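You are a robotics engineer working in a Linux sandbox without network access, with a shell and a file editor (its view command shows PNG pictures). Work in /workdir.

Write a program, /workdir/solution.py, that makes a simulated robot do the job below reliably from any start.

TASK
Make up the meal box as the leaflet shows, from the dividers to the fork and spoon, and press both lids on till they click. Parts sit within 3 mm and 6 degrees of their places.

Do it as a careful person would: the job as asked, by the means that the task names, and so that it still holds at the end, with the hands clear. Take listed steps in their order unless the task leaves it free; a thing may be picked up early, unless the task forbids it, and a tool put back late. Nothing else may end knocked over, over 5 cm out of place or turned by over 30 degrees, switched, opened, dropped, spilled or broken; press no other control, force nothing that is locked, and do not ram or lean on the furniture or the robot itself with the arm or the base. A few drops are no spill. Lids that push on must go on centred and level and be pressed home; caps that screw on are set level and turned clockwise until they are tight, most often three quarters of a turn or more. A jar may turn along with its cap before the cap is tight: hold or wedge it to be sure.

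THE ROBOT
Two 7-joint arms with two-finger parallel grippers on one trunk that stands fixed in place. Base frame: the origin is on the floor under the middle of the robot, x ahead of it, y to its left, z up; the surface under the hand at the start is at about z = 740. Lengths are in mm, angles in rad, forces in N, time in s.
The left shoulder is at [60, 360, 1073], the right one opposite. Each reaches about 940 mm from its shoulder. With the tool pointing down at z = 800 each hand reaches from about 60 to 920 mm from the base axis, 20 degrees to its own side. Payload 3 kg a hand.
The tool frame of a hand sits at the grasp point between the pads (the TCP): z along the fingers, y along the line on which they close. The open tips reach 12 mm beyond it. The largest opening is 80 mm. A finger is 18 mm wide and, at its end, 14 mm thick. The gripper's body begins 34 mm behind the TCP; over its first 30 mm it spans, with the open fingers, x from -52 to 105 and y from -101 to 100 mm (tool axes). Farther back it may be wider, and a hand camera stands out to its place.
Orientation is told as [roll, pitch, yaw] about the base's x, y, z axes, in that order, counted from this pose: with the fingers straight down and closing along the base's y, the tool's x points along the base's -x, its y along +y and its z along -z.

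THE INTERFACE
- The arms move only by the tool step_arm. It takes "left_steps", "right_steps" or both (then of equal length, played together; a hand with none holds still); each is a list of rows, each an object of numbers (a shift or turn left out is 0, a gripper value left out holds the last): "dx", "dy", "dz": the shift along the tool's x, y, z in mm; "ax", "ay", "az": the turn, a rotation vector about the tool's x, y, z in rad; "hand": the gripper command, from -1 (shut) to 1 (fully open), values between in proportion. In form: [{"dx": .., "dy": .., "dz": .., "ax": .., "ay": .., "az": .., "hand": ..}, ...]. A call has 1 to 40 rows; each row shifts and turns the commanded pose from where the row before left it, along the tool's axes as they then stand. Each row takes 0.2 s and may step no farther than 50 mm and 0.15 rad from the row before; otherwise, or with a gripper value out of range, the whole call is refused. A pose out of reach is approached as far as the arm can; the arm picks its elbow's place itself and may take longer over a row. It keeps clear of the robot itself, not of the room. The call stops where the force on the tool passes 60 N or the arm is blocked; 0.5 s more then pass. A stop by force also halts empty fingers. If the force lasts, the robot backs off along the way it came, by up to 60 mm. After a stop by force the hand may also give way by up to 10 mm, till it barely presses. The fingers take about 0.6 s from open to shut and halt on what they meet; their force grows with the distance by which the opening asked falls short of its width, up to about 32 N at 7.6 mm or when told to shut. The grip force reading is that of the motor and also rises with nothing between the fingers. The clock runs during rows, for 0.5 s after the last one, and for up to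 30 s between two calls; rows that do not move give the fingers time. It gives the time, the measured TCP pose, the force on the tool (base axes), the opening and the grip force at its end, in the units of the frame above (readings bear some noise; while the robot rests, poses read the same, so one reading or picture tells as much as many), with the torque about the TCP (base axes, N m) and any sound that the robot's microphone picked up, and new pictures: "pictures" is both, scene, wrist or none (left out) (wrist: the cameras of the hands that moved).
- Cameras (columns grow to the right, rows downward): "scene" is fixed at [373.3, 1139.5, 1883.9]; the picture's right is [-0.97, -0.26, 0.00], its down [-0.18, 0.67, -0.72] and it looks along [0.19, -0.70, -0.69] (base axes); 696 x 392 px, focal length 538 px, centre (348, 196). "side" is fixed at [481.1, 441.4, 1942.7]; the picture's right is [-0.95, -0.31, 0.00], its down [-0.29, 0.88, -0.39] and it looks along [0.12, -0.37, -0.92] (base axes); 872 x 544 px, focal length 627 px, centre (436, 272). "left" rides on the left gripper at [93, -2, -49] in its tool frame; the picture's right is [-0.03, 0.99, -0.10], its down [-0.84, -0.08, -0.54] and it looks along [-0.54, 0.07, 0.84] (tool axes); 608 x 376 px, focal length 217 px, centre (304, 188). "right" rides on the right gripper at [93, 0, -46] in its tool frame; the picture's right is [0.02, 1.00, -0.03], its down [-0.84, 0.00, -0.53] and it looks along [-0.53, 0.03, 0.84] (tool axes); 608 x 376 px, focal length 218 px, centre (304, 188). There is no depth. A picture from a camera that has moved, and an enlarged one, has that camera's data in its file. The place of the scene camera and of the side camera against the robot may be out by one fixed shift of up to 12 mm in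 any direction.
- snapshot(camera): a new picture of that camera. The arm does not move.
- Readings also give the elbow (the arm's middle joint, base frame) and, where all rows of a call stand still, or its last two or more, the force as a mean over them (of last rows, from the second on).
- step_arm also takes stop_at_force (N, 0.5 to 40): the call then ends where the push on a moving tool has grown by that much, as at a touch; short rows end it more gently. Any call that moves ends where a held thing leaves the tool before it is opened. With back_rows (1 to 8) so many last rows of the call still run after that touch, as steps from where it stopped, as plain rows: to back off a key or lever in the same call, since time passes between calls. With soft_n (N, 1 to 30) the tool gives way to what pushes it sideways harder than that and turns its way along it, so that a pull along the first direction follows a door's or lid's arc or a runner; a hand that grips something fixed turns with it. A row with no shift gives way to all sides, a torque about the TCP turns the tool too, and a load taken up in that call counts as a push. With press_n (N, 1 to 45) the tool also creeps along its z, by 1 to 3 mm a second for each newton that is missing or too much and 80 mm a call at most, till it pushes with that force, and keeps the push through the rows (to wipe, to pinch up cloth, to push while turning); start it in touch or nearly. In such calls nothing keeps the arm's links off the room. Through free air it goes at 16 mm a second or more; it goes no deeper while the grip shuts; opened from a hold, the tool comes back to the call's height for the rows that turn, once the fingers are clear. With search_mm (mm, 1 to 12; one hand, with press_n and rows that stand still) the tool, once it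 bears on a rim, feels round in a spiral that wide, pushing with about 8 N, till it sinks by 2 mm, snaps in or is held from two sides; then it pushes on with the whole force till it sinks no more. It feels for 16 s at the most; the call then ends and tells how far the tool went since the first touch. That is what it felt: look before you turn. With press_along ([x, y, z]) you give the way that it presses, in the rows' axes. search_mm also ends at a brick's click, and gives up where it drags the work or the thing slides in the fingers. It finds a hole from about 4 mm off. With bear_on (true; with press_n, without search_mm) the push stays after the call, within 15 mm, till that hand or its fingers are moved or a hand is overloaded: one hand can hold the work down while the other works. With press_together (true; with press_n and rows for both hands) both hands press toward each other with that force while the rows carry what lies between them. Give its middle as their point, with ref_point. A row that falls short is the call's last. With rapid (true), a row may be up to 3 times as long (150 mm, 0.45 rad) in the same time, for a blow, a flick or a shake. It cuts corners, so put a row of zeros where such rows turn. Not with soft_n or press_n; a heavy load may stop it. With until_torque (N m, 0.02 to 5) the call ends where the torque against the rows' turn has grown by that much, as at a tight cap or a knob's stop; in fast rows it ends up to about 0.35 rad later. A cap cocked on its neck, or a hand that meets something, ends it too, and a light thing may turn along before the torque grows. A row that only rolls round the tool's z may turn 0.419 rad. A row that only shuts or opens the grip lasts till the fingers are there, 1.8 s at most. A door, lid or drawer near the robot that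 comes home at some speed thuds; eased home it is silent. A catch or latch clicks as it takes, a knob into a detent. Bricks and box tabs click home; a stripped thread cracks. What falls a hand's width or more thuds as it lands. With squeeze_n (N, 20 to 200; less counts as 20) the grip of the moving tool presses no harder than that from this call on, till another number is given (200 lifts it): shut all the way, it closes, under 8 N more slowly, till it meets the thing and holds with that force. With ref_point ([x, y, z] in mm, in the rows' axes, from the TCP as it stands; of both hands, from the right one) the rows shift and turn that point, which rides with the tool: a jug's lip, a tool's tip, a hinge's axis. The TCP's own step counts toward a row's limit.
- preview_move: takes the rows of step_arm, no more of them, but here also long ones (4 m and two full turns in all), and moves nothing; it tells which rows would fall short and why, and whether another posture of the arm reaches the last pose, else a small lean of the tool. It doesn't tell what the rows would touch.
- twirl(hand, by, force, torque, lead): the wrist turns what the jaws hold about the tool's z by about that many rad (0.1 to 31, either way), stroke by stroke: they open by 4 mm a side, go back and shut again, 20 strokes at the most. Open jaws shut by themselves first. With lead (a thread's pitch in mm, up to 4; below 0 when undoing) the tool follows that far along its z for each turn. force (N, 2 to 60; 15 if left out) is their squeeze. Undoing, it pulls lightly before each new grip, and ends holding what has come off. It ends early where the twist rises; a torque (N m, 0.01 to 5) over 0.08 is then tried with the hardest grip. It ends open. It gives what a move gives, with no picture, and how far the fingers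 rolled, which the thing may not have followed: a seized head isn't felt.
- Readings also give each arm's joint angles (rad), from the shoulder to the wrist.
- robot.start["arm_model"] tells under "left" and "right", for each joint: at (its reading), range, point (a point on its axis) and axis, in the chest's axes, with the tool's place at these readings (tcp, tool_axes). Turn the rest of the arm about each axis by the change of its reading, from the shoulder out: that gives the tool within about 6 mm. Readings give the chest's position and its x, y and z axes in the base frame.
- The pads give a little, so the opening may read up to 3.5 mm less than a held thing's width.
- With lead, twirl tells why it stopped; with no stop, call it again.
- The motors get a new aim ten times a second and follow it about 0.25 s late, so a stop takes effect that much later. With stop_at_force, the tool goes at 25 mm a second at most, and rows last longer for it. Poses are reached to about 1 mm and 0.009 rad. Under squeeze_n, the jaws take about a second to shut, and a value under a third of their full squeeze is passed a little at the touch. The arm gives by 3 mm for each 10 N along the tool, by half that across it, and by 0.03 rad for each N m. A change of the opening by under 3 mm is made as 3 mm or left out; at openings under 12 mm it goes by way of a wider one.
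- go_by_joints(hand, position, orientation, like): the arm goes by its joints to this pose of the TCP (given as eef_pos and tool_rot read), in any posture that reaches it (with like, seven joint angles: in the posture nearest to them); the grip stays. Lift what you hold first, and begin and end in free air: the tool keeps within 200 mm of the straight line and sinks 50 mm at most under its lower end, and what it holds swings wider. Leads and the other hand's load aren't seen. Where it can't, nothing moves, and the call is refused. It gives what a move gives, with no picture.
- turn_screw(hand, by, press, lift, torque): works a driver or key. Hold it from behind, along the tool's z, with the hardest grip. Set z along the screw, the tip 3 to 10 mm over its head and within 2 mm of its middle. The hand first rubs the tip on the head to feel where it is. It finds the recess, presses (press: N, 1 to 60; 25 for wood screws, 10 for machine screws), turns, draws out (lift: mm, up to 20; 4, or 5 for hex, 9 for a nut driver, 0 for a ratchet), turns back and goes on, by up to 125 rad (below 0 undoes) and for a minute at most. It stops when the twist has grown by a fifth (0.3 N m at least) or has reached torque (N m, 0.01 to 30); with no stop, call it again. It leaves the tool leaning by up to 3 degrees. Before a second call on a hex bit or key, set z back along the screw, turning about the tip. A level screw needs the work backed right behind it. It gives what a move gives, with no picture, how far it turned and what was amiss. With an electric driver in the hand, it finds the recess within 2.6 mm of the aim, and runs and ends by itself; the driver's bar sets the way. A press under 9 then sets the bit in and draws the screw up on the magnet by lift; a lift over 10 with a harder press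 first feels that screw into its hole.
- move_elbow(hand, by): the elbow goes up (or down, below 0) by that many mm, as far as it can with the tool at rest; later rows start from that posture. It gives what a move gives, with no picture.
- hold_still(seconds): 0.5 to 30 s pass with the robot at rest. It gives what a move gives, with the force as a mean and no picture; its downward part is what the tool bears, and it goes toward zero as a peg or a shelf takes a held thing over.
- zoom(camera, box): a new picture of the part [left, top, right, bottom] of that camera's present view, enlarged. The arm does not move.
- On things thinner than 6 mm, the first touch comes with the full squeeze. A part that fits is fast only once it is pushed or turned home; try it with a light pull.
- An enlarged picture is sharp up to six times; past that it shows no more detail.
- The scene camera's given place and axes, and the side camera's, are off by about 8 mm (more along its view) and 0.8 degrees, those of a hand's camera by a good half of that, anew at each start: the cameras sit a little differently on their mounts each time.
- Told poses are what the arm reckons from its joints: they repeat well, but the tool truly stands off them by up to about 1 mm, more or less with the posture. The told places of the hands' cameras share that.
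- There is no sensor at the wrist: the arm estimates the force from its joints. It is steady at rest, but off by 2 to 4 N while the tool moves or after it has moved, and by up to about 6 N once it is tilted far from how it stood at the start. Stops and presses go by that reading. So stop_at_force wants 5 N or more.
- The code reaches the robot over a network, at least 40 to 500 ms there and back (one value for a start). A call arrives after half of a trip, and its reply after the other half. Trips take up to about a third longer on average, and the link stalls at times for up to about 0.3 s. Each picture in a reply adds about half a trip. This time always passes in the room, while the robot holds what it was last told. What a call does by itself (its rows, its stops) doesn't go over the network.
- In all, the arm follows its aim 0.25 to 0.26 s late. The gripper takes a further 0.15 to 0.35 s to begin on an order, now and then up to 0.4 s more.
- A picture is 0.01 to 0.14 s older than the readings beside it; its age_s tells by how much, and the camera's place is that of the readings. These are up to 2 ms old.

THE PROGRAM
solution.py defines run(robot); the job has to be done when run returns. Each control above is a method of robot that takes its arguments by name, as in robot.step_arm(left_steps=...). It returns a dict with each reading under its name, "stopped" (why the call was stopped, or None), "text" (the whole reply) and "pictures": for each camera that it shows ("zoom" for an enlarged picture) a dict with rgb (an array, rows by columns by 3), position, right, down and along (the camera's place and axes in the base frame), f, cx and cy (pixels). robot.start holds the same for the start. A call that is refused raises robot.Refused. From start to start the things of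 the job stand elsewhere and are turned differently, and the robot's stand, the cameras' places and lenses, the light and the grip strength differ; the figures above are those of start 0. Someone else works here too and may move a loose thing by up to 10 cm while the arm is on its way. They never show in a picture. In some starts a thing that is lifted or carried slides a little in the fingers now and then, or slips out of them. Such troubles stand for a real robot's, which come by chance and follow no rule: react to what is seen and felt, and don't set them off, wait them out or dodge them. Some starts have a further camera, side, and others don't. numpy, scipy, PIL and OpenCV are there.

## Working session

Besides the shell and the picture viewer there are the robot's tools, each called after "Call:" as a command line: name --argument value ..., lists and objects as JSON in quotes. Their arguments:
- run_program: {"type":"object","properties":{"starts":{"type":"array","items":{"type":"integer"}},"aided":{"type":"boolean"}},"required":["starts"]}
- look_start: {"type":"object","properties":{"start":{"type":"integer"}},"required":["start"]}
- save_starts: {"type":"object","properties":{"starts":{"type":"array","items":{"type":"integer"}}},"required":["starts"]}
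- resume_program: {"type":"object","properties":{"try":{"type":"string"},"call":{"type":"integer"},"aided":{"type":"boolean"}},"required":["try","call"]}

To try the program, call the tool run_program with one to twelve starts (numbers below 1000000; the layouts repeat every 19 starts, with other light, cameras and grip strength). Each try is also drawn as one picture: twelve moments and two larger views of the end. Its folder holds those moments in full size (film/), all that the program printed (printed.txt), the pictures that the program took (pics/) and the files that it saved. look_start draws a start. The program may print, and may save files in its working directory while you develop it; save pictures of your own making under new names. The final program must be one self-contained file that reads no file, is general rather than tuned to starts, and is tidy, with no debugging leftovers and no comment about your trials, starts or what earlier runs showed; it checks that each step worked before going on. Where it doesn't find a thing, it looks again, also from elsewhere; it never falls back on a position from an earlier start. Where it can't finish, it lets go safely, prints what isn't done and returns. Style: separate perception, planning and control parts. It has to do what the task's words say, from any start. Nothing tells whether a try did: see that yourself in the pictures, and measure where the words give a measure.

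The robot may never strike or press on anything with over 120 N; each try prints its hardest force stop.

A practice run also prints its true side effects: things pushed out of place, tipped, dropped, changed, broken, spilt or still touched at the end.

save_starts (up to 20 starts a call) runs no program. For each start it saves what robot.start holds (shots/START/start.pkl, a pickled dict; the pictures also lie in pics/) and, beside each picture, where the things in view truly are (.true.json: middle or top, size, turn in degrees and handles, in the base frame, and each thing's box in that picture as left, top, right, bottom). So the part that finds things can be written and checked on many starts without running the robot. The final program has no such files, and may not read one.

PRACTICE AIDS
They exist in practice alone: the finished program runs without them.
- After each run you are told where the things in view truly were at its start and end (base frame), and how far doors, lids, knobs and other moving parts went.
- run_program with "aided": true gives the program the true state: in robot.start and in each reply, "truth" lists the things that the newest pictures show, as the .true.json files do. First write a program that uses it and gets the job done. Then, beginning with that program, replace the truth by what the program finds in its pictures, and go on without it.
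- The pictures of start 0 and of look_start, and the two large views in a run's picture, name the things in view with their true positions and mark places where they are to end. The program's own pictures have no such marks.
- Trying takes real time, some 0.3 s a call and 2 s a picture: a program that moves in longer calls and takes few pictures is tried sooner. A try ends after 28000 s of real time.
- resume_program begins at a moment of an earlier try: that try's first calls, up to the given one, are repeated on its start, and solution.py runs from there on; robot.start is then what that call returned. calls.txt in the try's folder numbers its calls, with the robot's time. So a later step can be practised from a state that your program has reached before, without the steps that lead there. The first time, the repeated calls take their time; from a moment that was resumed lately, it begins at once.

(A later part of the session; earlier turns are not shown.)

Call:
run_program --starts '[94,95,96,98,99,100,101,102,103,104,105,106]'

```text
start 94: the program ran to its end; ended at 762 s after 448 calls; force stops 0; side effects: none; picture: runs/035_start94/film.png
truly, at the start (base frame, mm): meal box middle [762.0, 123.0, 763.0], turned 5.0 degrees; long divider middle [763.0, 451.0, 769.0], turned -58.0 degrees; short divider middle [730.0, 366.0, 769.0], turned 96.0 degrees; short divider middle [692.0, 340.0, 769.0], turned 101.0 degrees; rice tub middle [530.0, 384.0, 778.0], turned 161.0 degrees; stew tub middle [591.0, 290.0, 778.0], turned -159.0 degrees; sauce pot middle [663.0, 557.0, 765.0], turned -57.0 degrees; takeaway fork middle [668.0, -236.0, 773.0], turned -62.0 degrees; takeaway spoon middle [600.0, -263.0, 769.0], turned 102.0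 degrees; sauce pot lid middle [569.0, 559.0, 755.0], turned 127.0 degrees; meal box lid middle [849.0, -114.0, 784.0], turned 150.0 degrees; meal lid board middle [737.0, -205.0, 758.0], turned -64.0 degrees; divider board middle [666.0, 380.0, 757.0], turned -82.0 degrees
truly, at the end (base frame, mm): meal box middle [683.0, 113.0, 763.0], turned 4.0 degrees; long divider middle [684.0, 97.0, 764.0], turned 4.0 degrees; short divider middle [653.0, 144.0, 764.0], turned 94.0 degrees; short divider middle [708.0, 149.0, 764.0], turned 94.0 degrees; rice tub middle [620.0, 143.0, 773.0], turned 4.0 degrees; stew tub middle [739.0, 152.0, 773.0], turned -176.0 degrees; sauce pot middle [679.0, 147.0, 769.0], turned -54.0 degrees; takeaway fork middle [686.0, 81.0, 758.0], turned 4.0 degrees; takeaway spoon middle [688.0, 50.0, 758.0], turned 4.0 degrees; sauce pot lid middle [679.0, 147.0, 785.0], turned 117.0 degrees; meal box lid middle [683.0, 113.0, 798.0], turned -176.0 degrees; divider board middle [666.0, 380.0, 757.0], turned -82.0 degrees; meal lid board middle [737.0, -205.0, 758.0], turned -64.0 degrees
END f[0.7 0.3] s[0.4 0.4] clicks 2 slides [1, 1]
END t 762.3 calls 448 views 167 cpu 119

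start 95: the program ran to its end; ended at 801 s after 453 calls; force stops 0; side effects: none; picture: runs/035_start95/film.png
truly, at the start (base frame, mm): meal box middle [695.0, -69.0, 755.0], turned -15.0 degrees; long divider middle [902.0, 163.0, 761.0], turned -98.0 degrees; short divider middle [837.0, 213.0, 761.0], turned 77.0 degrees; short divider middle [786.0, 215.0, 761.0], turned 98.0 degrees; rice tub middle [700.0, 270.0, 771.0], turned -153.0 degrees; stew tub middle [655.0, 162.0, 771.0], turned 42.0 degrees; sauce pot middle [774.0, 347.0, 766.0], turned 79.0 degrees; takeaway fork middle [652.0, -331.0, 764.0], turned -87.0 degrees; takeaway spoon middle [541.0, -356.0, 746.0], turned -97.0 degrees; sauce pot lid middle [661.0, 408.0, 752.0], turned -114.0 degrees; meal box lid middle [782.0, -345.0, 778.0], turned 98.0 degrees; meal lid board middle [709.0, -332.0, 749.0], turned -96.0 degrees
truly, at the end (base frame, mm): meal box middle [709.0, -46.0, 755.0], turned 66.0 degrees; long divider middle [724.0, -53.0, 756.0], turned -114.0 degrees; short divider middle [665.0, -59.0, 756.0], turned -24.0 degrees; short divider middle [688.0, -5.0, 756.0], turned 156.0 degrees; rice tub middle [651.0, -89.0, 766.0], turned -114.0 degrees; stew tub middle [701.0, 26.0, 766.0], turned 66.0 degrees; sauce pot middle [675.0, -32.0, 761.0], turned 131.0 degrees; takeaway fork middle [740.0, -60.0, 749.0], turned 66.0 degrees; takeaway spoon middle [770.0, -74.0, 749.0], turned 67.0 degrees; sauce pot lid middle [675.0, -32.0, 778.0], turned -18.0 degrees; meal box lid middle [709.0, -46.0, 792.0], turned -114.0 degrees; meal lid board middle [709.0, -332.0, 749.0], turned -96.0 degrees; divider board middle [781.0, 260.0, 748.0],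 turned -99.0 degrees
END f[0.6 0.9] s[0.1 0.5] clicks 2 slides [1, 1]
END t 800.9 calls 453 views 170 cpu 123

start 96: the program ran to its end; ended at 943 s after 463 calls; force stops 0; side effects: none; picture: runs/035_start96/film.png
truly, at the start (base frame, mm): meal box middle [801.0, 61.0, 759.0], turned -118.0 degrees; long divider middle [868.0, 415.0, 766.0], turned 94.0 degrees; short divider middle [811.0, 358.0, 766.0], turned 94.0 degrees; short divider middle [746.0, 361.0, 766.0], turned 91.0 degrees; rice tub middle [682.0, 361.0, 775.0], turned 19.0 degrees; stew tub middle [637.0, 240.0, 771.0], turned -58.0 degrees; sauce pot middle [782.0, 462.0, 770.0], turned -149.0 degrees; takeaway fork middle [705.0, -254.0, 768.0], turned -78.0 degrees; takeaway spoon middle [639.0, -255.0, 768.0], turned 92.0 degrees; sauce pot lid middle [646.0, 479.0, 759.0], turned 133.0 degrees; meal box lid middle [873.0, -288.0, 782.0], turned -11.0 degrees; meal lid board middle [770.0, -249.0, 753.0], turned -80.0 degrees; divider board middle [724.0, 397.0, 753.0], turned -86.0 degrees
truly, at the end (base frame, mm): meal box middle [713.0, 62.0, 759.0], turned -138.0 degrees; long divider middle [702.0, 74.0, 761.0], turned -138.0 degrees; short divider middle [715.0, 16.0, 761.0], turned 132.0 degrees; short divider middle [758.0, 55.0, 761.0], turned 132.0 degrees; rice tub middle [783.0, 77.0, 770.0], turned 42.0 degrees; stew tub middle [691.0, -6.0, 770.0], turned -138.0 degrees; sauce pot middle [735.0, 36.0, 765.0], turned -122.0 degrees; takeaway fork middle [690.0, 87.0, 754.0], turned -138.0 degrees; takeaway spoon middle [668.0, 110.0, 754.0], turned -138.0 degrees; sauce pot lid middle [735.0, 36.0, 782.0], turned 144.0 degrees;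 meal box lid middle [713.0, 62.0, 796.0], turned 42.0 degrees; divider board middle [724.0, 397.0, 753.0], turned -86.0 degrees; meal lid board middle [770.0, -249.0, 753.0], turned -80.0 degrees
END f[0.1 0.7] s[0.5 1. ] clicks 2 slides [1, 1]
END t 942.8 calls 463 views 175 cpu 122

start 98: the program ran to its end; ended at 1013 s after 459 calls; force stops 0; side effects: none; picture: runs/035_start98/film.png
truly, at the start (base frame, mm): meal box middle [782.0, 246.0, 757.0], turned 80.0 degrees; long divider middle [609.0, 473.0, 764.0], turned -97.0 degrees; short divider middle [691.0, 486.0, 764.0], turned 88.0 degrees; short divider middle [659.0, 481.0, 764.0], turned 97.0 degrees; rice tub middle [706.0, 619.0, 773.0], turned -28.0 degrees; stew tub middle [507.0, 405.0, 773.0], turned -156.0 degrees; sauce pot middle [603.0, 610.0, 768.0], turned -165.0 degrees; takeaway fork middle [723.0, -111.0, 767.0], turned -104.0 degrees; takeaway spoon middle [657.0, -12.0, 759.0], turned -91.0 degrees; sauce pot lid middle [481.0, 605.0, 758.0], turned -83.0 degrees; meal box lid middle [861.0, -148.0, 781.0], turned -15.0 degrees; meal lid board middle [790.0, -103.0, 752.0], turned -94.0 degrees
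truly, at the end (base frame, mm): meal box middle [643.0, 196.0, 757.0], turned -81.0 degrees; long divider middle [626.0, 194.0, 759.0], turned 99.0 degrees; short divider middle [673.0, 231.0, 759.0], turned 9.0 degrees; short divider middle [683.0, 173.0, 759.0], turned -171.0 degrees; rice tub middle [668.0, 264.0, 768.0], turned -81.0 degrees; stew tub middle [689.0, 140.0, 768.0], turned -80.0 degrees; sauce pot middle [677.0, 202.0, 763.0], turned 125.0 degrees; takeaway fork middle [608.0, 191.0, 752.0], turned -81.0 degrees; takeaway spoon middle [577.0, 185.0, 752.0], turned -80.0 degrees; sauce pot lid middle [677.0, 202.0, 781.0], turned -145.0 degrees; meal box lid middle [643.0, 196.0, 794.0], turned 99.0 degrees; divider board middle [619.0, 521.0, 751.0], turned -83.0 degrees
END f[-0.8 -0. ] s[-0. 1.] clicks 2 slides [1, 1]
END t 1012.9 calls 459 views 175 cpu 137

start 99: the program ran to its end; ended at 977 s after 460 calls; force stops 0; side effects: none; picture: runs/035_start99/film.png
truly, at the start (base frame, mm): meal box middle [790.0, 76.0, 755.0], turned -121.0 degrees; long divider middle [863.0, 360.0, 752.0], turned 98.0 degrees; short divider middle [763.0, 389.0, 761.0], turned 113.0 degrees; short divider middle [712.0, 359.0, 761.0], turned -71.0 degrees; rice tub middle [561.0, 265.0, 769.0], turned -85.0 degrees; stew tub middle [565.0, 367.0, 769.0], turned 87.0 degrees; sauce pot middle [679.0, 483.0, 765.0], turned -92.0 degrees; takeaway fork middle [693.0, -247.0, 765.0], turned 95.0 degrees; takeaway spoon middle [638.0, -366.0, 757.0], turned 101.0 degrees; sauce pot lid middle [576.0, 445.0, 755.0], turned -43.0 degrees; meal box lid middle [871.0, -329.0, 774.0], turned -157.0 degrees; divider board middle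 [668.0, 388.0, 749.0], turned -71.0 degrees; meal lid board middle [763.0, -250.0, 750.0], turned -86.0 degrees
truly, at the end (base frame, mm): meal box middle [722.0, 66.0, 755.0], turned -121.0 degrees; long divider middle [709.0, 75.0, 756.0], turned -121.0 degrees; short divider middle [737.0, 26.0, 756.0], turned 149.0 degrees; short divider middle [764.0, 73.0, 756.0], turned -31.0 degrees; rice tub middle [780.0, 99.0, 765.0], turned -122.0 degrees; stew tub middle [720.0, -1.0, 765.0], turned 59.0 degrees; sauce pot middle [750.0, 50.0, 760.0], turned -49.0 degrees; takeaway fork middle [695.0, 83.0, 750.0], turned -121.0 degrees; takeaway spoon middle [668.0, 99.0, 750.0], turned -121.0 degrees; sauce pot lid middle [750.0, 50.0, 776.0], turned -11.0 degrees; meal box lid middle [722.0, 66.0, 789.0], turned -121.0 degrees; divider board middle [668.0, 388.0, 749.0], turned -71.0 degrees; meal lid board middle [763.0, -250.0, 750.0], turned -86.0 degrees
END f[0. 0.2] s[0.2 -0.3] clicks 2 slides [1, 1]
END t 976.5 calls 460 views 171 cpu 138

start 100: the program ran to its end; ended at 794 s after 457 calls; force stops 0; side effects: none; picture: runs/035_start100/film.png
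truly, at the start (base frame, mm): meal box middle [807.0, -132.0, 752.0], turned 144.0 degrees; long divider middle [915.0, 180.0, 758.0], turned 52.0 degrees; short divider middle [814.0, 93.0, 758.0], turned 83.0 degrees; short divider middle [752.0, 115.0, 758.0], turned 94.0 degrees; rice tub middle [618.0, 182.0, 768.0], turned 139.0 degrees; stew tub middle [630.0, 64.0, 768.0], turned -171.0 degrees; sauce pot middle [616.0, 277.0, 763.0], turned -87.0 degrees; takeaway fork middle [646.0, -435.0, 759.0], turned 84.0 degrees; takeaway spoon middle [552.0, -316.0, 742.0], turned 53.0 degrees; sauce pot lid middle [777.0, 322.0, 743.0], turned -179.0 degrees; meal box lid middle [793.0, -394.0, 774.0], turned -13.0 degrees; divider board middle [749.0, 154.0, 745.0], turned -98.0 degrees; meal lid board middle [715.0, -442.0, 745.0], turned -96.0 degrees
truly, at the end (base frame, mm): meal box middle [671.0, -113.0, 752.0], turned 4.0 degrees; long divider middle [672.0, -130.0, 753.0], turned 4.0 degrees; short divider middle [698.0, -75.0, 753.0], turned -86.0 degrees; short divider middle [638.0, -79.0, 753.0], turned 94.0 degrees; rice tub middle [604.0, -82.0, 763.0], turned 4.0 degrees; stew tub middle [732.0, -73.0, 763.0], turned -176.0 degrees; sauce pot middle [668.0, -77.0, 758.0], turned -79.0 degrees; takeaway fork middle [673.0, -148.0, 746.0], turned 4.0 degrees; takeaway spoon middle [676.0, -182.0, 746.0], turned 4.0 degrees; sauce pot lid middle [668.0, -77.0, 775.0], turned -176.0 degrees; meal box lid middle [671.0, -113.0, 789.0], turned 4.0 degrees; meal lid board middle [712.0, -441.0, 745.0], turned -96.0 degrees
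the pot lid slipped out of the fingers.
END f[0.4 0.5] s[0.3 -0.3] clicks 2 slides [1, 1]
END t 794.0 calls 457 views 177 cpu 108

start 101: the program ran to its end; ended at 991 s after 445 calls; force stops 0; side effects: none; picture: runs/035_start101/film.png
truly, at the start (base frame, mm): meal box middle [831.0, 148.0, 752.0], turned 114.0 degrees; long divider middle [815.0, 536.0, 759.0], turned 49.0 degrees; short divider middle [771.0, 384.0, 759.0], turned 84.0 degrees; short divider middle [695.0, 391.0, 759.0], turned 88.0 degrees; rice tub middle [560.0, 340.0, 769.0], turned 12.0 degrees; stew tub middle [602.0, 443.0, 769.0], turned 98.0 degrees; sauce pot middle [621.0, 592.0, 759.0], turned -61.0 degrees; takeaway fork middle [689.0, -171.0, 760.0], turned -85.0 degrees; takeaway spoon middle [603.0, -171.0, 756.0], turned 89.0 degrees; sauce pot lid middle [579.0, 541.0, 752.0], turned 54.0 degrees; meal box lid middle [868.0, -225.0, 773.0], turned -119.0 degrees; divider board middle [687.0, 441.0, 745.0], turned -96.0 degrees; meal lid board middle [755.0, -157.0, 745.0], turned -82.0 degrees
truly, at the end (base frame, mm): meal box middle [691.0, 87.0, 752.0], turned 14.0 degrees; long divider middle [695.0, 70.0, 754.0], turned 14.0 degrees; short divider middle [712.0, 131.0, 754.0], turned -76.0 degrees; short divider middle [651.0, 116.0, 754.0], turned -76.0 degrees; rice tub middle [617.0, 108.0, 764.0], turned 14.0 degrees; stew tub middle [746.0, 140.0, 764.0], turned 14.0 degrees; sauce pot middle [681.0, 124.0, 758.0], turned 56.0 degrees; takeaway fork middle [700.0, 53.0, 747.0], turned 14.0 degrees; takeaway spoon middle [707.0, 19.0, 747.0], turned 14.0 degrees; sauce pot lid middle [681.0, 124.0, 777.0], turned 52.0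 degrees; meal box lid middle [691.0, 87.0, 791.0], turned -166.0 degrees; divider board middle [687.0, 441.0, 745.0], turned -96.0 degrees
END f[0.7 0.4] s[-0.8 0.2] clicks 2 slides [1, 1]
END t 990.8 calls 445 views 171 cpu 107

start 102: the program ran to its end; ended at 835 s after 442 calls; force stops 0; side effects: none; picture: runs/035_start102/film.png
truly, at the start (base frame, mm): meal box middle [782.0, -23.0, 755.0], turned 98.0 degrees; long divider middle [864.0, 280.0, 760.0], turned 6.0 degrees; short divider middle [793.0, 208.0, 761.0], turned 107.0 degrees; short divider middle [733.0, 183.0, 761.0], turned 104.0 degrees; rice tub middle [649.0, 116.0, 770.0], turned -78.0 degrees; stew tub middle [615.0, 199.0, 770.0], turned -70.0 degrees; sauce pot middle [778.0, 361.0, 766.0], turned 10.0 degrees; takeaway fork middle [653.0, -300.0, 765.0], turned 88.0 degrees; takeaway spoon middle [616.0, -393.0, 758.0], turned -85.0 degrees; sauce pot lid middle [554.0, 265.0, 755.0], turned -28.0 degrees; meal box lid middle [842.0, -297.0, 777.0], turned 91.0 degrees; meal lid board middle [728.0, -300.0, 750.0], turned -83.0 degrees; divider board middle [705.0, 226.0, 749.0], turned -73.0 degrees
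truly, at the end (base frame, mm): meal box middle [696.0, -43.0, 755.0], turned 98.0 degrees; long divider middle [711.0, -41.0, 757.0], turned -82.0 degrees; short divider middle [659.0, -20.0, 757.0], turned -172.0 degrees; short divider middle [666.0, -75.0, 757.0], turned -172.0 degrees; rice tub middle [671.0, -106.0, 766.0], turned -82.0 degrees; stew tub middle [654.0, 10.0, 766.0], turned -82.0 degrees; sauce pot middle [662.0, -47.0, 761.0], turned -57.0 degrees; takeaway fork middle [729.0, -39.0, 750.0], turned 97.0 degrees; takeaway spoon middle [759.0, -34.0, 750.0], turned 98.0 degrees; sauce pot lid middle [662.0, -47.0, 777.0], turned -81.0 degrees; meal box lid middle [696.0, -43.0, 790.0], turned -82.0 degrees; meal lid board middle [728.0, -300.0, 750.0], turned -83.0 degrees; divider board middle [705.0, 226.0, 749.0], turned -73.0 degrees
END f[-0. -0.5] s[0.2 -0.5] clicks 2 slides [1, 1]
END t 834.8 calls 442 views 168 cpu 116

start 103: the program ran to its end; ended at 861 s after 536 calls; force stops 0; side effects: none; picture: runs/035_start103/film.png
truly, at the start (base frame, mm): meal box middle [799.0, -57.0, 752.0], turned -95.0 degrees; long divider middle [859.0, 241.0, 759.0], turned 94.0 degrees; short divider middle [793.0, 176.0, 759.0], turned 95.0 degrees; short divider middle [735.0, 195.0, 759.0], turned 86.0 degrees; rice tub middle [580.0, 117.0, 769.0], turned 177.0 degrees; stew tub middle [674.0, 179.0, 769.0], turned 1.0 degrees; sauce pot middle [566.0, 267.0, 764.0], turned 5.0 degrees; takeaway fork middle [662.0, -349.0, 758.0], turned 103.0 degrees; takeaway spoon middle [601.0, -301.0, 757.0], turned 98.0 degrees; sauce pot lid middle [668.0, 388.0, 742.0], turned -131.0 degrees; meal box lid middle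 [861.0, -293.0, 774.0], turned 3.0 degrees; meal lid board middle [735.0, -341.0, 744.0], turned -89.0 degrees; divider board middle [714.0, 231.0, 745.0], turned -86.0 degrees
truly, at the end (base frame, mm): meal box middle [698.0, -75.0, 752.0], turned 5.0 degrees; long divider middle [700.0, -93.0, 753.0], turned -175.0 degrees; short divider middle [663.0, -39.0, 753.0], turned 95.0 degrees; short divider middle [735.0, 195.0, 759.0], turned 86.0 degrees; rice tub middle [580.0, 117.0, 769.0], turned 177.0 degrees; stew tub middle [673.0, 178.0, 769.0], turned 2.0 degrees; sauce pot middle [566.0, 267.0, 764.0], turned 5.0 degrees; takeaway fork middle [662.0, -349.0, 758.0], turned 103.0 degrees; takeaway spoon middle [601.0, -301.0, 757.0], turned 98.0 degrees; sauce pot lid middle [668.0, 388.0, 742.0], turned -131.0 degrees; meal box lid middle [861.0, -293.0, 774.0], turned 3.0 degrees; meal lid board middle [735.0, -341.0, 744.0], turned -89.0 degrees; divider board middle [714.0, 231.0, 745.0], turned -86.0 degrees
the short divider does not go into its seat.
there is no way to pass the short divider to the other hand.
Not done: short divider, rice tub, stew tub, sauce pot, pot lid, fork, spoon, box lid; repeated attempts did not succeed.
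END  clicks 0 slides []
END t 860.7 calls 536 views 214 cpu 123

start 104: the program ran to its end; ended at 830 s after 436 calls; force stops 0; side effects: none; picture: runs/035_start104/film.png
truly, at the start (base frame, mm): meal box middle [769.0, -125.0, 763.0], turned 131.0 degrees; long divider middle [898.0, 174.0, 769.0], turned 82.0 degrees; short divider middle [853.0, 111.0, 769.0], turned 85.0 degrees; short divider middle [791.0, 142.0, 769.0], turned 82.0 degrees; rice tub middle [719.0, 184.0, 779.0], turned -147.0 degrees; stew tub middle [594.0, 77.0, 777.0], turned 43.0 degrees; sauce pot middle [809.0, 339.0, 765.0], turned 44.0 degrees; takeaway fork middle [581.0, -406.0, 771.0], turned -89.0 degrees; takeaway spoon middle [511.0, -401.0, 767.0], turned 70.0 degrees; sauce pot lid middle [725.0, 359.0, 754.0], turned -30.0 degrees; meal box lid middle [724.0, -472.0, 786.0], turned -19.0 degrees; meal lid board middle [651.0, -415.0, 756.0], turned -91.0 degrees; divider board middle [762.0, 192.0, 756.0], turned -98.0 degrees
truly, at the end (base frame, mm): meal box middle [713.0, -105.0, 763.0], turned 61.0 degrees; long divider middle [728.0, -113.0, 764.0], turned 61.0 degrees; short divider middle [667.0, -113.0, 764.0], turned 151.0 degrees; short divider middle [696.0, -61.0, 764.0], turned 151.0 degrees; rice tub middle [651.0, -144.0, 774.0], turned -119.0 degrees; stew tub middle [713.0, -30.0, 774.0], turned 61.0 degrees; sauce pot middle [680.0, -88.0, 769.0], turned 30.0 degrees; takeaway fork middle [744.0, -122.0, 758.0], turned 61.0 degrees; takeaway spoon middle [773.0, -138.0, 758.0], turned 61.0 degrees; sauce pot lid middle [680.0, -88.0, 787.0], turned -55.0 degrees; meal box lid middle [713.0, -105.0, 801.0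], turned 61.0 degrees; meal lid board middle [651.0, -415.0, 756.0], turned -91.0 degrees
END f[0.8 -0.1] s[0.4 0.6] clicks 2 slides [1, 1]
END t 829.9 calls 436 views 166 cpu 121

start 105: the program ran to its end; ended at 874 s after 474 calls; force stops 0; side effects: none; picture: runs/035_start105/film.png
truly, at the start (base frame, mm): meal box middle [782.0, 129.0, 761.0], turned 32.0 degrees; long divider middle [762.0, 485.0, 768.0], turned -154.0 degrees; short divider middle [737.0, 391.0, 768.0], turned 105.0 degrees; short divider middle [704.0, 372.0, 768.0], turned 110.0 degrees; rice tub middle [520.0, 291.0, 778.0], turned -140.0 degrees; stew tub middle [569.0, 380.0, 778.0], turned 90.0 degrees; sauce pot middle [653.0, 507.0, 773.0], turned 64.0 degrees; takeaway fork middle [748.0, -162.0, 766.0], turned -97.0 degrees; takeaway spoon middle [644.0, -156.0, 759.0], turned -111.0 degrees; sauce pot lid middle [551.0, 502.0, 762.0], turned -106.0 degrees; meal box lid middle [916.0, -147.0, 784.0], turned 175.0 degrees; divider board middle [639.0, 411.0, 754.0], turned -74.0 degrees; meal lid board middle [800.0, -157.0, 754.0], turned -82.0 degrees
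truly, at the end (base frame, mm): meal box middle [697.0, 91.0, 761.0], turned 12.0 degrees; long divider middle [701.0, 74.0, 763.0], turned -168.0 degrees; short divider middle [720.0, 135.0, 763.0], turned 102.0 degrees; short divider middle [659.0, 122.0, 763.0], turned 102.0 degrees; rice tub middle [625.0, 115.0, 773.0], turned -168.0 degrees; stew tub middle [755.0, 142.0, 773.0], turned 12.0 degrees; sauce pot middle [688.0, 128.0, 768.0], turned 57.0 degrees; takeaway fork middle [704.0, 56.0, 756.0], turned 12.0 degrees; takeaway spoon middle [711.0, 22.0, 756.0], turned 12.0 degrees; sauce pot lid middle [688.0, 128.0, 786.0], turned -111.0 degrees; meal box lid middle [697.0, 91.0, 800.0], turned -168.0 degrees; divider board middle [639.0, 411.0, 754.0], turned -74.0 degrees
END f[-0.4 0. ] s[-0.6 0.7] clicks 2 slides [1, 2]
END t 874.2 calls 474 views 180 cpu 104

start 106: the program ran to its end; ended at 1001 s after 494 calls; force stops 0; side effects: none; picture: runs/035_start106/film.png
truly, at the start (base frame, mm): meal box middle [818.0, -140.0, 746.0], turned 3.0 degrees; long divider middle [883.0, 135.0, 752.0], turned -52.0 degrees; short divider middle [828.0, 67.0, 752.0], turned 70.0 degrees; short divider middle [773.0, 99.0, 752.0], turned 73.0 degrees; rice tub middle [702.0, 159.0, 761.0], turned 76.0 degrees; stew tub middle [601.0, 18.0, 753.0], turned -51.0 degrees; sauce pot middle [771.0, 241.0, 756.0], turned -30.0 degrees; takeaway fork middle [634.0, -488.0, 756.0], turned 88.0 degrees; takeaway spoon middle [547.0, -551.0, 749.0], turned 54.0 degrees; sauce pot lid middle [617.0, 247.0, 745.0], turned -34.0 degrees; meal box lid middle [794.0, -463.0, 769.0], turned -47.0 degrees; meal lid board middle [704.0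, -488.0, 741.0], turned -92.0 degrees; divider board middle [754.0, 151.0, 740.0], turned -107.0 degrees
truly, at the end (base frame, mm): meal box middle [682.0, -123.0, 746.0], turned 22.0 degrees; long divider middle [688.0, -137.0, 747.0], turned 23.0 degrees; short divider middle [642.0, -102.0, 747.0], turned -68.0 degrees; short divider middle [695.0, -80.0, 747.0], turned -68.0 degrees; rice tub middle [613.0, -114.0, 756.0], turned 23.0 degrees; stew tub middle [724.0, -67.0, 756.0], turned -157.0 degrees; sauce pot middle [669.0, -90.0, 752.0], turned -22.0 degrees; takeaway fork middle [694.0, -154.0, 741.0], turned 23.0 degrees; takeaway spoon middle [707.0, -183.0, 741.0], turned 23.0 degrees; sauce pot lid middle [669.0, -90.0, 768.0], turned -42.0 degrees; meal box lid middle [682.0, -123.0, 782.0], turned 22.0 degrees; meal lid board middle [704.0, -488.0, 741.0], turned -92.0 degrees
truly, parts that move: brown carton back bottom flap turns from 90 (shut) to 0 (open) degrees: 0 at the start, 0 to 0 on the way, 0 at the end
END f[-0.6 -0.3] s[0.7 0.1] clicks 2 slides [2, 1]
END t 1001.2 calls 494 views 188 cpu 111
```

```bash
cd /workdir && grep -n "" runs/035_start103/trace.txt | cut -c1-190 | sed -n 1,175p
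```

```text
1:  E0 find_box -> box[798.9 -56. 751.8] | 
2:  E1 calibrate -> | 
3:  E2 find_leaflet -> | 
4:  E3 calibrate -> | 
5:  E4 identify -> long divider[858.9 241. 759.8] | 
6:  E5 identify -> short divider[793.5 177. 758.6] | 
7:  E6 identify -> short divider[736.4 195.3 757.5] | 
8:  E7 identify -> rice tub[580.1 116.7 769. ] | 
9:  E8 identify -> stew tub[674.3 179.1 769.5] | 
10:  E9 identify -> sauce pot[566.1 267.2 764.9] | 
11:  E10 identify -> pot lid[668.3 387.7 742.7] | 
12:  E11 identify -> fork[662.7 -349.5 758.6] | 
13:  E12 identify -> spoon[601.7 -300.6 757.7] | 
14:  E13 identify -> box lid[861.5 -291.9 774.5] | 
15:  E14 measure box[799.6 -56.8 751.7] -> True d[-0.1 -0.1 -0. -0. -0. -0. ] | box:98/281,91/313
16:#39 take box[799.6 -56.8 751.7]
17:   pick right [0. -95.2 21.1] z[0.0, 0.0, -1.0] open 15 cost 0.0
18:  E15 missing box[799.6 -56.8 751.7] -> d[-0. -0. 0. 0. -0. -0.] | box:93/211 box l:0/0
19:   #43 r stop_8 z756.7 F[2 -1 -1] g15.2 
20:   #44 r squee200 z756.7 F[1 -1 -1] g3.1 
21:#46 set_down right
22:   #47 r stop_8 z756.7 F[1 -2 1] g3.1 
23:   #48 r squee200 z755.8 F[1 -1 0] g16.1 
24:  E16 clings box[670.9 -57.1 752. ] -> False d[0. -0. 0. -0. -0. -0.] | box:53/118 box:17/115 box:9/106
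25:  E17 measure box[671.5 -56.6 751.7] -> True d[0.8 0.4 -0. 0. -0. 0.2] | box:9/336,8/340
26:  E18 measure long divider[859.1 241.4 759. ] -> True d[0.5 -0.3 -0.8 -0.3 -0.8 0.1] | long :86/263,91/248
27:#59 take long divider[859.1 241.4 759. ]
28:   pick left [0. 1.5 26.3] z[-0.0, -0.07, -1.0] open 18 cost 4.5
29:  E19 missing long divider[859.1 241.4 759. ] -> d[0. 0. 0. 0. 0. -0.] | long :89/160 short:94/47 short:83/75
30:   #63 l stop_8 z772.6 F[0 -1 2] g18.0 
31:   #64 l squee200 z772.9 F[0 0 4] g2.5 
32:#65 put left
33:  E20 measure_load long divider(held) -> True d[0.5 0.1 0.8 0.4 0.4 0. ] | long :97/94,99/167,99/124,99/124
34:  E21 match_up long divider(held) box[671.4 -56.7 751.7] -> d[-0.5 0. -0.5 0.1 -0. 0. ] d[0. -0. 0. 0. 0. 0.] | long :97/94,99/167,99/125,98/125 box:89/199,92/95,100/236,100/236
35:   #73 l stop_8 z804.6 F[-1 0 1] g2.5 
36:   #74 l stop_8 z799.1 F[0 0 1] g2.5 
37:   lowered to 32.1 [0.6 -0. -32.1 0.2 0. -0.4]
38:   #75 l stop_8 z769.7 F[0 1 1] g2.5 
39:   #76 l stop_8 z767.3 F[-1 0 2] g2.5 
40:   lowered to 0.3 [0.1 -0. -0.3 0.2 -0.1 0.2]
41:   #77 l squee200 z766.2 F[0 0 0] g16.4 
42:  E22 clings long divider[672.9 -75. 753.7] -> False d[0. 0. 0. -0. -0. -0.] | long :95/183 long :29/167 long :16/168
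43:  E23 measure box[671.6 -57.1 751.7] -> True d[0.2 -0.5 0. 0. -0. 0. ] | box:100/356,85/317
44:  E24 measure long divider[673.9 -74.7 753.5] -> True d[-0.9 -0.8 -0.2 -0.5 0.1 0.1] | long :92/148,88/181
45:MISFIT long divider [0.5 0.6 0.2] [0.3 -0.2 -0.1]
46:  E25 measure short divider[793. 176.5 758.9] -> True d[-0.3 0.6 0.2 0. -0.8 0.2] | short:100/210,95/151
47:#90 take short divider[793. 176.5 758.9]
48:   pick left [0. 0. 25.4] z[0.0, 0.0, -1.0] open 15 cost 0.0
49:  E26 missing short divider[793. 176.5 758.9] -> d[0. 0. 0. -0. 0. -0.] | box:62/74 short:100/79 short:98/105 stew :84/128
50:   #95 l stop_8 z770.6 F[-1 0 0] g14.9 
51:   #96 l squee200 z771.0 F[0 0 1] g2.8 
52:#97 put left
53:  E27 measure_load short divider(held) -> True d[0.8 0.2 0.6 0.6 0.3 -0. ] | short:98/42,100/93,100/53,100/70
54:  E28 match_up short divider(held) box[671.5 -57. 751.7] -> d[-0.2 -0. -0.6 -0. -0.1 0. ] d[0. 0. 0. -0. 0. -0.] | short:98/42,100/93,100/50,100/69 box:92/237,100/187,80/286,97/243
55:   #105 l stop_8 z803.5 F[0 0 1] g2.5 
56:   #106 l stop_8 z797.9 F[-1 0 0] g2.5 
57:   lowered to 32.3 [0.1 0.3 -32.3 0. 0.3 0. ]
58:   #107 l stop_8 z768.8 F[0 0 0] g2.5 
59:   #108 l stop_8 z765.9 F[1 0 3] g2.5 
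60:   lowered to 0.3 [0.1 0.9 -0.3 -0. -0.1 0. ]
61:   #109 l squee200 z764.9 F[0 -1 1] g16.7 
62:  E29 clings short divider[636.7 -21.7 753.8] -> False d[0. 0. 0. 0. 0. 0.] | short:97/66 short:19/58 short:11/63
63:  E30 measure box[671.7 -57.3 751.7] -> True d[0.2 -0.3 -0. 0. -0. -0.1] | box:98/368,100/254 long :77/132,95/86
64:  E31 measure short divider[636.6 -20.6 753.1] -> True d[1.5 0.4 -0.7 0.1 -0. 0.5] | short:95/110,99/150
65:MISFIT short divider [1.6 -0.3 -0.2] [0.1 0. 0.4]
66:  E32 measure short divider[735.8 195. 758.7] -> True d[-1. 0.5 1.2 -0.4 3.1 -0.5] | short:100/130,98/133
67:#122 take short divider[735.8 195. 758.7]
68:   pick left [30.1 0. 25.4] z[0.0, 0.0, -1.0] open 15 cost 4.9
69:  E33 missing short divider[735.8 195. 758.7] -> d[0. 0. 0. 0. 0. 0.] | box:0/0 short:100/106 rice :0/0 stew :87/189
70:   #126 l stop_8 z771.5 F[-1 -1 2] g15.5 
71:   #127 l squee200 z771.6 F[-1 -1 2] g2.5 
72:#128 put left
73:  E34 measure_load short divider(held) -> True d[-26.1 -0.2 2.2 -0.6 2.1 -0. ] | short:100/4,100/9,100/102,100/102
74:  E35 match_up short divider(held) box[672. -57.2 751.7] -> d[-0.8 -0.1 -0.5 -0.3 1.6 0. ] d[-0. 0. 0. -0. 0. -0.] | short:80/5,90/10,100/100,100/100 box:96/213,100/145,88/285,87/285
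75:  E36 measure_load short divider(held) -> True d[0.7 -0.1 0.8 -0.3 -1.5 -0. ] | short:100/4,100/9,99/99,100/106
76:  E37 match_up short divider(held) box[671.9 -57.4 751.7] -> d[-0.7 -0.1 -0.4 -0.3 1.3 0. ] d[0. 0. 0. 0. -0. 0.] | short:67/6,83/12,100/98,100/105 box:97/207,100/130,87/260,91/253
77:   #141 l stop_8 z804.7 F[0 1 2] g2.5 
78:   #142 l stop_8 z799.8 F[0 -1 1] g2.5 
79:   lowered to 32.3 [-1.8 0.6 -32.3 -0.2 0.4 -0.4]
80:   #143 l stop_8 z793.4 F[-1 1 0] g2.5 touch 
81:   lowered to 25.9 [-2. 0.5 -25.9 -0.1 0.4 0.1]
82:  E38 measure_load short divider(held) -> True d[0.6 -0.1 0.5 -0.2 -1.1 -0. ] | short:100/4,100/8,99/101,100/107
83:  E39 match_up short divider(held) box[673.2 -58.3 751.7] -> d[-0.5 -0.1 -0.4 -0.3 1. 0. ] d[0. -0. 0. 0. 0. 0.] | short:100/4,100/8,100/97,100/103 box:96/207,100/129,86/258,91/269
84:   #150 l stop_8 z805.4 F[0 0 1] g2.5 
85:   #151 l stop_8 z799.2 F[0 0 2] g2.5 
86:   lowered to 31.9 [-1.7 1.3 -31.8 -0.2 0.4 0.2]
87:   #152 l stop_8 z793.4 F[0 0 2] g2.5 touch 
88:   lowered to 26.1 [-1.9 1.1 -26. 0. 0. 0.1]
89:  E40 measure_load short divider(held) -> True d[0.7 -0.1 0.5 -0.2 -1.4 -0. ] | short:100/4,100/8,100/100,100/106
90:  E41 match_up short divider(held) box[673.1 -58.4 751.7] -> d[-0.6 -0.1 -0.4 -0.2 1.2 0. ] d[0. 0. 0. -0. 0. -0.] | short:100/4,100/8,100/99,100/103 box:97/206,100/128,87/259,92/264
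91:   #159 l stop_8 z805.3 F[-1 0 2] g2.5 
92:   #160 l stop_8 z799.2 F[0 0 2] g2.5 
93:   lowered to 32.2 [-1.9 1.2 -32.1 -0.1 -0.1 0.1]
94:   #161 l stop_8 z793.4 F[0 -1 2] g2.5 touch 
95:   lowered to 26.4 [-1.3 1.2 -26.3 0. -0.1 -0.4]
96:Trying again: the short divider does not go into its seat.
97:#164 put left
98:  E42 measure_load short divider(held) -> True d[0.8 -0.1 0.5 -0.1 -1.6 -0.1] | short:100/3,100/7,100/102,100/107
99:  E43 match_up short divider(held) box[674.1 -58.9 751.7] -> d[-0.6 -0.1 -0.5 -0.2 1.3 0.1] d[0. 0. 0. 0. 0. 0.] | short:100/3,100/7,100/100,100/106 box:98/205,100/126,87/270,92/272
100:   #172 l stop_8 z805.1 F[0 -1 2] g2.5 
101:   #173 l stop_8 z798.1 F[0 0 1] g2.5 
102:   lowered to 31.4 [-1.8 1.3 -31.3 -0.1 0.1 -0.2]
103:   #174 l stop_8 z793.4 F[-1 1 2] g2.5 touch 
104:   lowered to 26.7 [-1.8 1.3 -26.6 -0.1 0.1 -0.2]
105:  E44 measure_load short divider(held) -> True d[0.7 -0. 0.5 -0.1 -1.4 -0.1] | short:100/3,100/7,98/101,100/105
106:  E45 match_up short divider(held) box[674.8 -59.3 751.7] -> d[-0.6 -0.1 -0.5 -0.2 1.3 0.1] d[0. 0. 0. 0. 0. -0.] | short:100/3,100/7,99/100,100/105 box:96/206,100/126,87/259,90/274
107:   #181 l stop_8 z804.6 F[0 0 0] g2.5 
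108:   #182 l stop_8 z798.0 F[0 -1 1] g2.5 
109:   lowered to 31.4 [-1.9 1.1 -31.4 -0.3 -0.1 0.2]
110:   #183 l stop_8 z793.4 F[1 -1 1] g2.5 touch 
111:   lowered to 26.8 [-2. 1.7 -26.7 -0.3 -0. -0.2]
112:  E46 measure_load short divider(held) -> True d[0.7 -0. 0.6 -0. -1.5 -0.1] | short:100/3,100/6,100/102,100/108
113:  E47 match_up short divider(held) box[675.7 -59.7 751.7] -> d[-0.6 -0.1 -0.4 -0.2 1.2 0.1] d[0. 0. 0. -0. -0. -0.] | short:100/3,100/6,100/101,100/104 box:96/205,100/127,87/269,90/280
114:   #190 l stop_8 z803.8 F[-1 0 1] g2.5 
115:   #191 l stop_8 z798.7 F[0 -1 1] g2.5 
116:   lowered to 32.5 [-1. 2.2 -32.4 0. 0. 0.1]
117:   #192 l stop_8 z793.4 F[0 0 1] g2.5 touch 
118:   lowered to 27.2 [-1.5 2.3 -27.1 0. 0. 0.1]
119:  E48 measure_load short divider(held) -> True d[0.6 -0. 0.4 -0. -1.3 -0.1] | short:100/3,100/6,100/100,100/105
120:  E49 match_up short divider(held) box[675.9 -60.1 751.7] -> d[-0.6 -0.1 -0.5 -0.2 1.3 0.1] d[0. -0. 0. 0. 0. -0.] | short:100/3,100/6,100/100,100/103 box:99/205,100/124,86/261,90/273
121:   #199 l stop_8 z804.4 F[-1 0 1] g2.5 
122:   #200 l stop_8 z798.1 F[1 0 2] g2.5 
123:   lowered to 31.9 [-0.6 1.7 -31.9 -0.3 0.2 0. ]
124:   #201 l stop_8 z793.4 F[0 0 2] g2.5 touch 
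125:   lowered to 27.2 [-1. 2.6 -27.1 -0.3 0.2 0. ]
126:Trying again: the short divider does not go into its seat.
127:#204 put left
128:  E50 measure_load short divider(held) -> True d[0.6 -0. 0.6 0. -1.4 -0.1] | short:100/3,100/6,99/102,100/106
129:  E51 match_up short divider(held) box[677.1 -60.5 751.7] -> d[-0.5 -0. -0.4 -0.1 1.2 0.1] d[0. -0. 0. 0. 0. -0.] | short:100/3,100/6,100/101,100/103 box:98/205,100/128,86/269,89/277
130:   #212 l stop_8 z803.5 F[-1 0 1] g2.5 
131:   #213 l stop_8 z798.0 F[0 -1 1] g2.5 
132:   lowered to 32.3 [-1.5 1.8 -32.2 -0. -0.1 0. ]
133:   #214 l stop_8 z793.2 F[-1 -1 2] g2.5 touch 
134:   lowered to 27.5 [-1.7 2.2 -27.4 -0. -0.1 0. ]
135:  E52 measure_load short divider(held) -> True d[0.5 -0. 0.3 0. -1. -0.1] | short:100/3,100/5,99/92,99/95
136:  E53 match_up short divider(held) box[677.5 -60.9 751.7] -> d[0. 0. -1.3 -0.2 0. -0. ] d[0. -0. 0. 0. 0. 0.] | short:100/3,100/5,100/92,99/94 box:98/202,100/121,89/262,90/284
137:   #221 l stop_8 z804.0 F[0 0 1] g2.5 
138:   #222 l stop_8 z798.2 F[1 0 1] g2.5 
139:   lowered to 32.4 [-1. 2.1 -32.4 0.1 0.3 0.1]
140:   #223 l stop_8 z793.3 F[0 1 1] g2.5 touch 
141:   lowered to 27.5 [-1.3 2.4 -27.4 0.1 0.3 0.1]
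142:  E54 measure_load short divider(held) -> True d[0.2 -0.1 1.6 0. -0.5 -0. ] | short:0/0,100/4,100/100,100/104
143:  E55 match_up short divider(held) box[678.1 -61.3 751.7] -> d[-0. 0.1 -1.2 -0. 0.1 -0. ] d[-0. 0. 0. -0. 0. -0.] | short:0/0,100/3,100/92,100/94 box:99/199,100/114,91/264,90/278
144:   #230 l stop_8 z802.9 F[0 -1 2] g2.5 
145:   #231 l stop_8 z797.4 F[-1 0 0] g2.5 
146:   lowered to 32.3 [-0.4 1.5 -32.2 0. -0.1 0. ]
147:   #232 l stop_8 z793.4 F[0 0 2] g2.5 touch 
148:   lowered to 28.3 [-0.7 1.6 -28.2 0. -0.1 0. ]
149:  E56 measure_load short divider(held) -> True d[-0.1 0. 1.2 0.2 0.3 0. ] | short:0/0,100/4,100/103,100/106
150:  E57 match_up short divider(held) box[678.9 -61.7 751.7] -> d[-0. 0. -1. -0.2 0.1 -0. ] d[0. 0. 0. 0. -0. 0.] | short:0/0,100/3,100/95,100/98 box:100/202,100/122,90/267,89/289
151:   #239 l stop_8 z803.4 F[0 0 3] g2.5 
152:   #240 l stop_8 z797.2 F[-1 -1 0] g2.5 
153:   lowered to 31.9 [-0.7 1.9 -31.8 -0. -0.3 0. ]
154:   #241 l stop_8 z793.2 F[-1 0 1] g2.5 touch 
155:   lowered to 27.9 [-0.8 1.4 -27.9 -0.3 -0.3 0. ]
156:Trying again: the short divider does not go into its seat.
157:#244 put left
158:  E58 measure_load short divider(held) -> True d[0.2 -0.1 1. 0.1 -0.4 -0. ] | short:0/0,100/4,100/100,100/102
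159:  E59 match_up short divider(held) box[678.9 -61.8 751.7] -> d[-0.1 0. -1.1 -0.1 0.2 0. ] d[0. 0. 0. -0. 0. 0.] | short:0/0,100/4,100/92,100/94 box:100/203,100/117,90/271,91/285
160:   #252 l stop_8 z803.7 F[0 0 2] g2.5 
161:   #253 l stop_8 z796.6 F[-1 0 2] g2.5 
162:   lowered to 31.3 [-0.3 2. -31.3 0. 0.3 0.1]
163:   #254 l stop_8 z793.4 F[-1 0 2] g2.5 touch 
164:   lowered to 28.1 [-1.1 2.8 -28. -0.1 0.1 0. ]
165:  E60 measure_load short divider(held) -> True d[0.1 0. 1. 0.2 -0.3 -0. ] | short:0/0,100/3,100/103,100/107
166:  E61 match_up short divider(held) box[680. -62.3 751.7] -> d[-0.2 0. -0.8 -0.1 0.4 0. ] d[-0. -0. 0. 0. 0. 0.] | short:0/0,100/3,100/93,100/94 box:99/199,100/112,88/268,89/290
167:   #261 l stop_8 z803.5 F[-1 0 2] g2.5 
168:   #262 l stop_8 z797.4 F[1 0 1] g2.5 
169:   lowered to 32.3 [-0.8 1.4 -32.2 -0.3 0.2 0. ]
170:   #263 l stop_8 z793.4 F[0 -1 1] g2.5 touch 
171:   lowered to 28.3 [-0.7 2.3 -28.2 0.1 0. 0. ]
172:  E62 measure_load short divider(held) -> True d[0.1 -0. 0.8 0.1 -0.3 -0. ] | short:0/0,100/4,100/100,100/104
173:  E63 match_up short divider(held) box[680.5 -62.3 751.7] -> d[-0.1 -0. -1.4 -0.2 0.3 0. ] d[0. 0. 0. -0. 0. -0.] | short:0/0,100/4,100/95,100/97 box:99/203,100/123,91/268,91/282
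174:   #272 l stop_8 z803.4 F[0 -1 2] g2.5 
175:   #273 l stop_8 z797.6 F[-1 0 2] g2.5 
```

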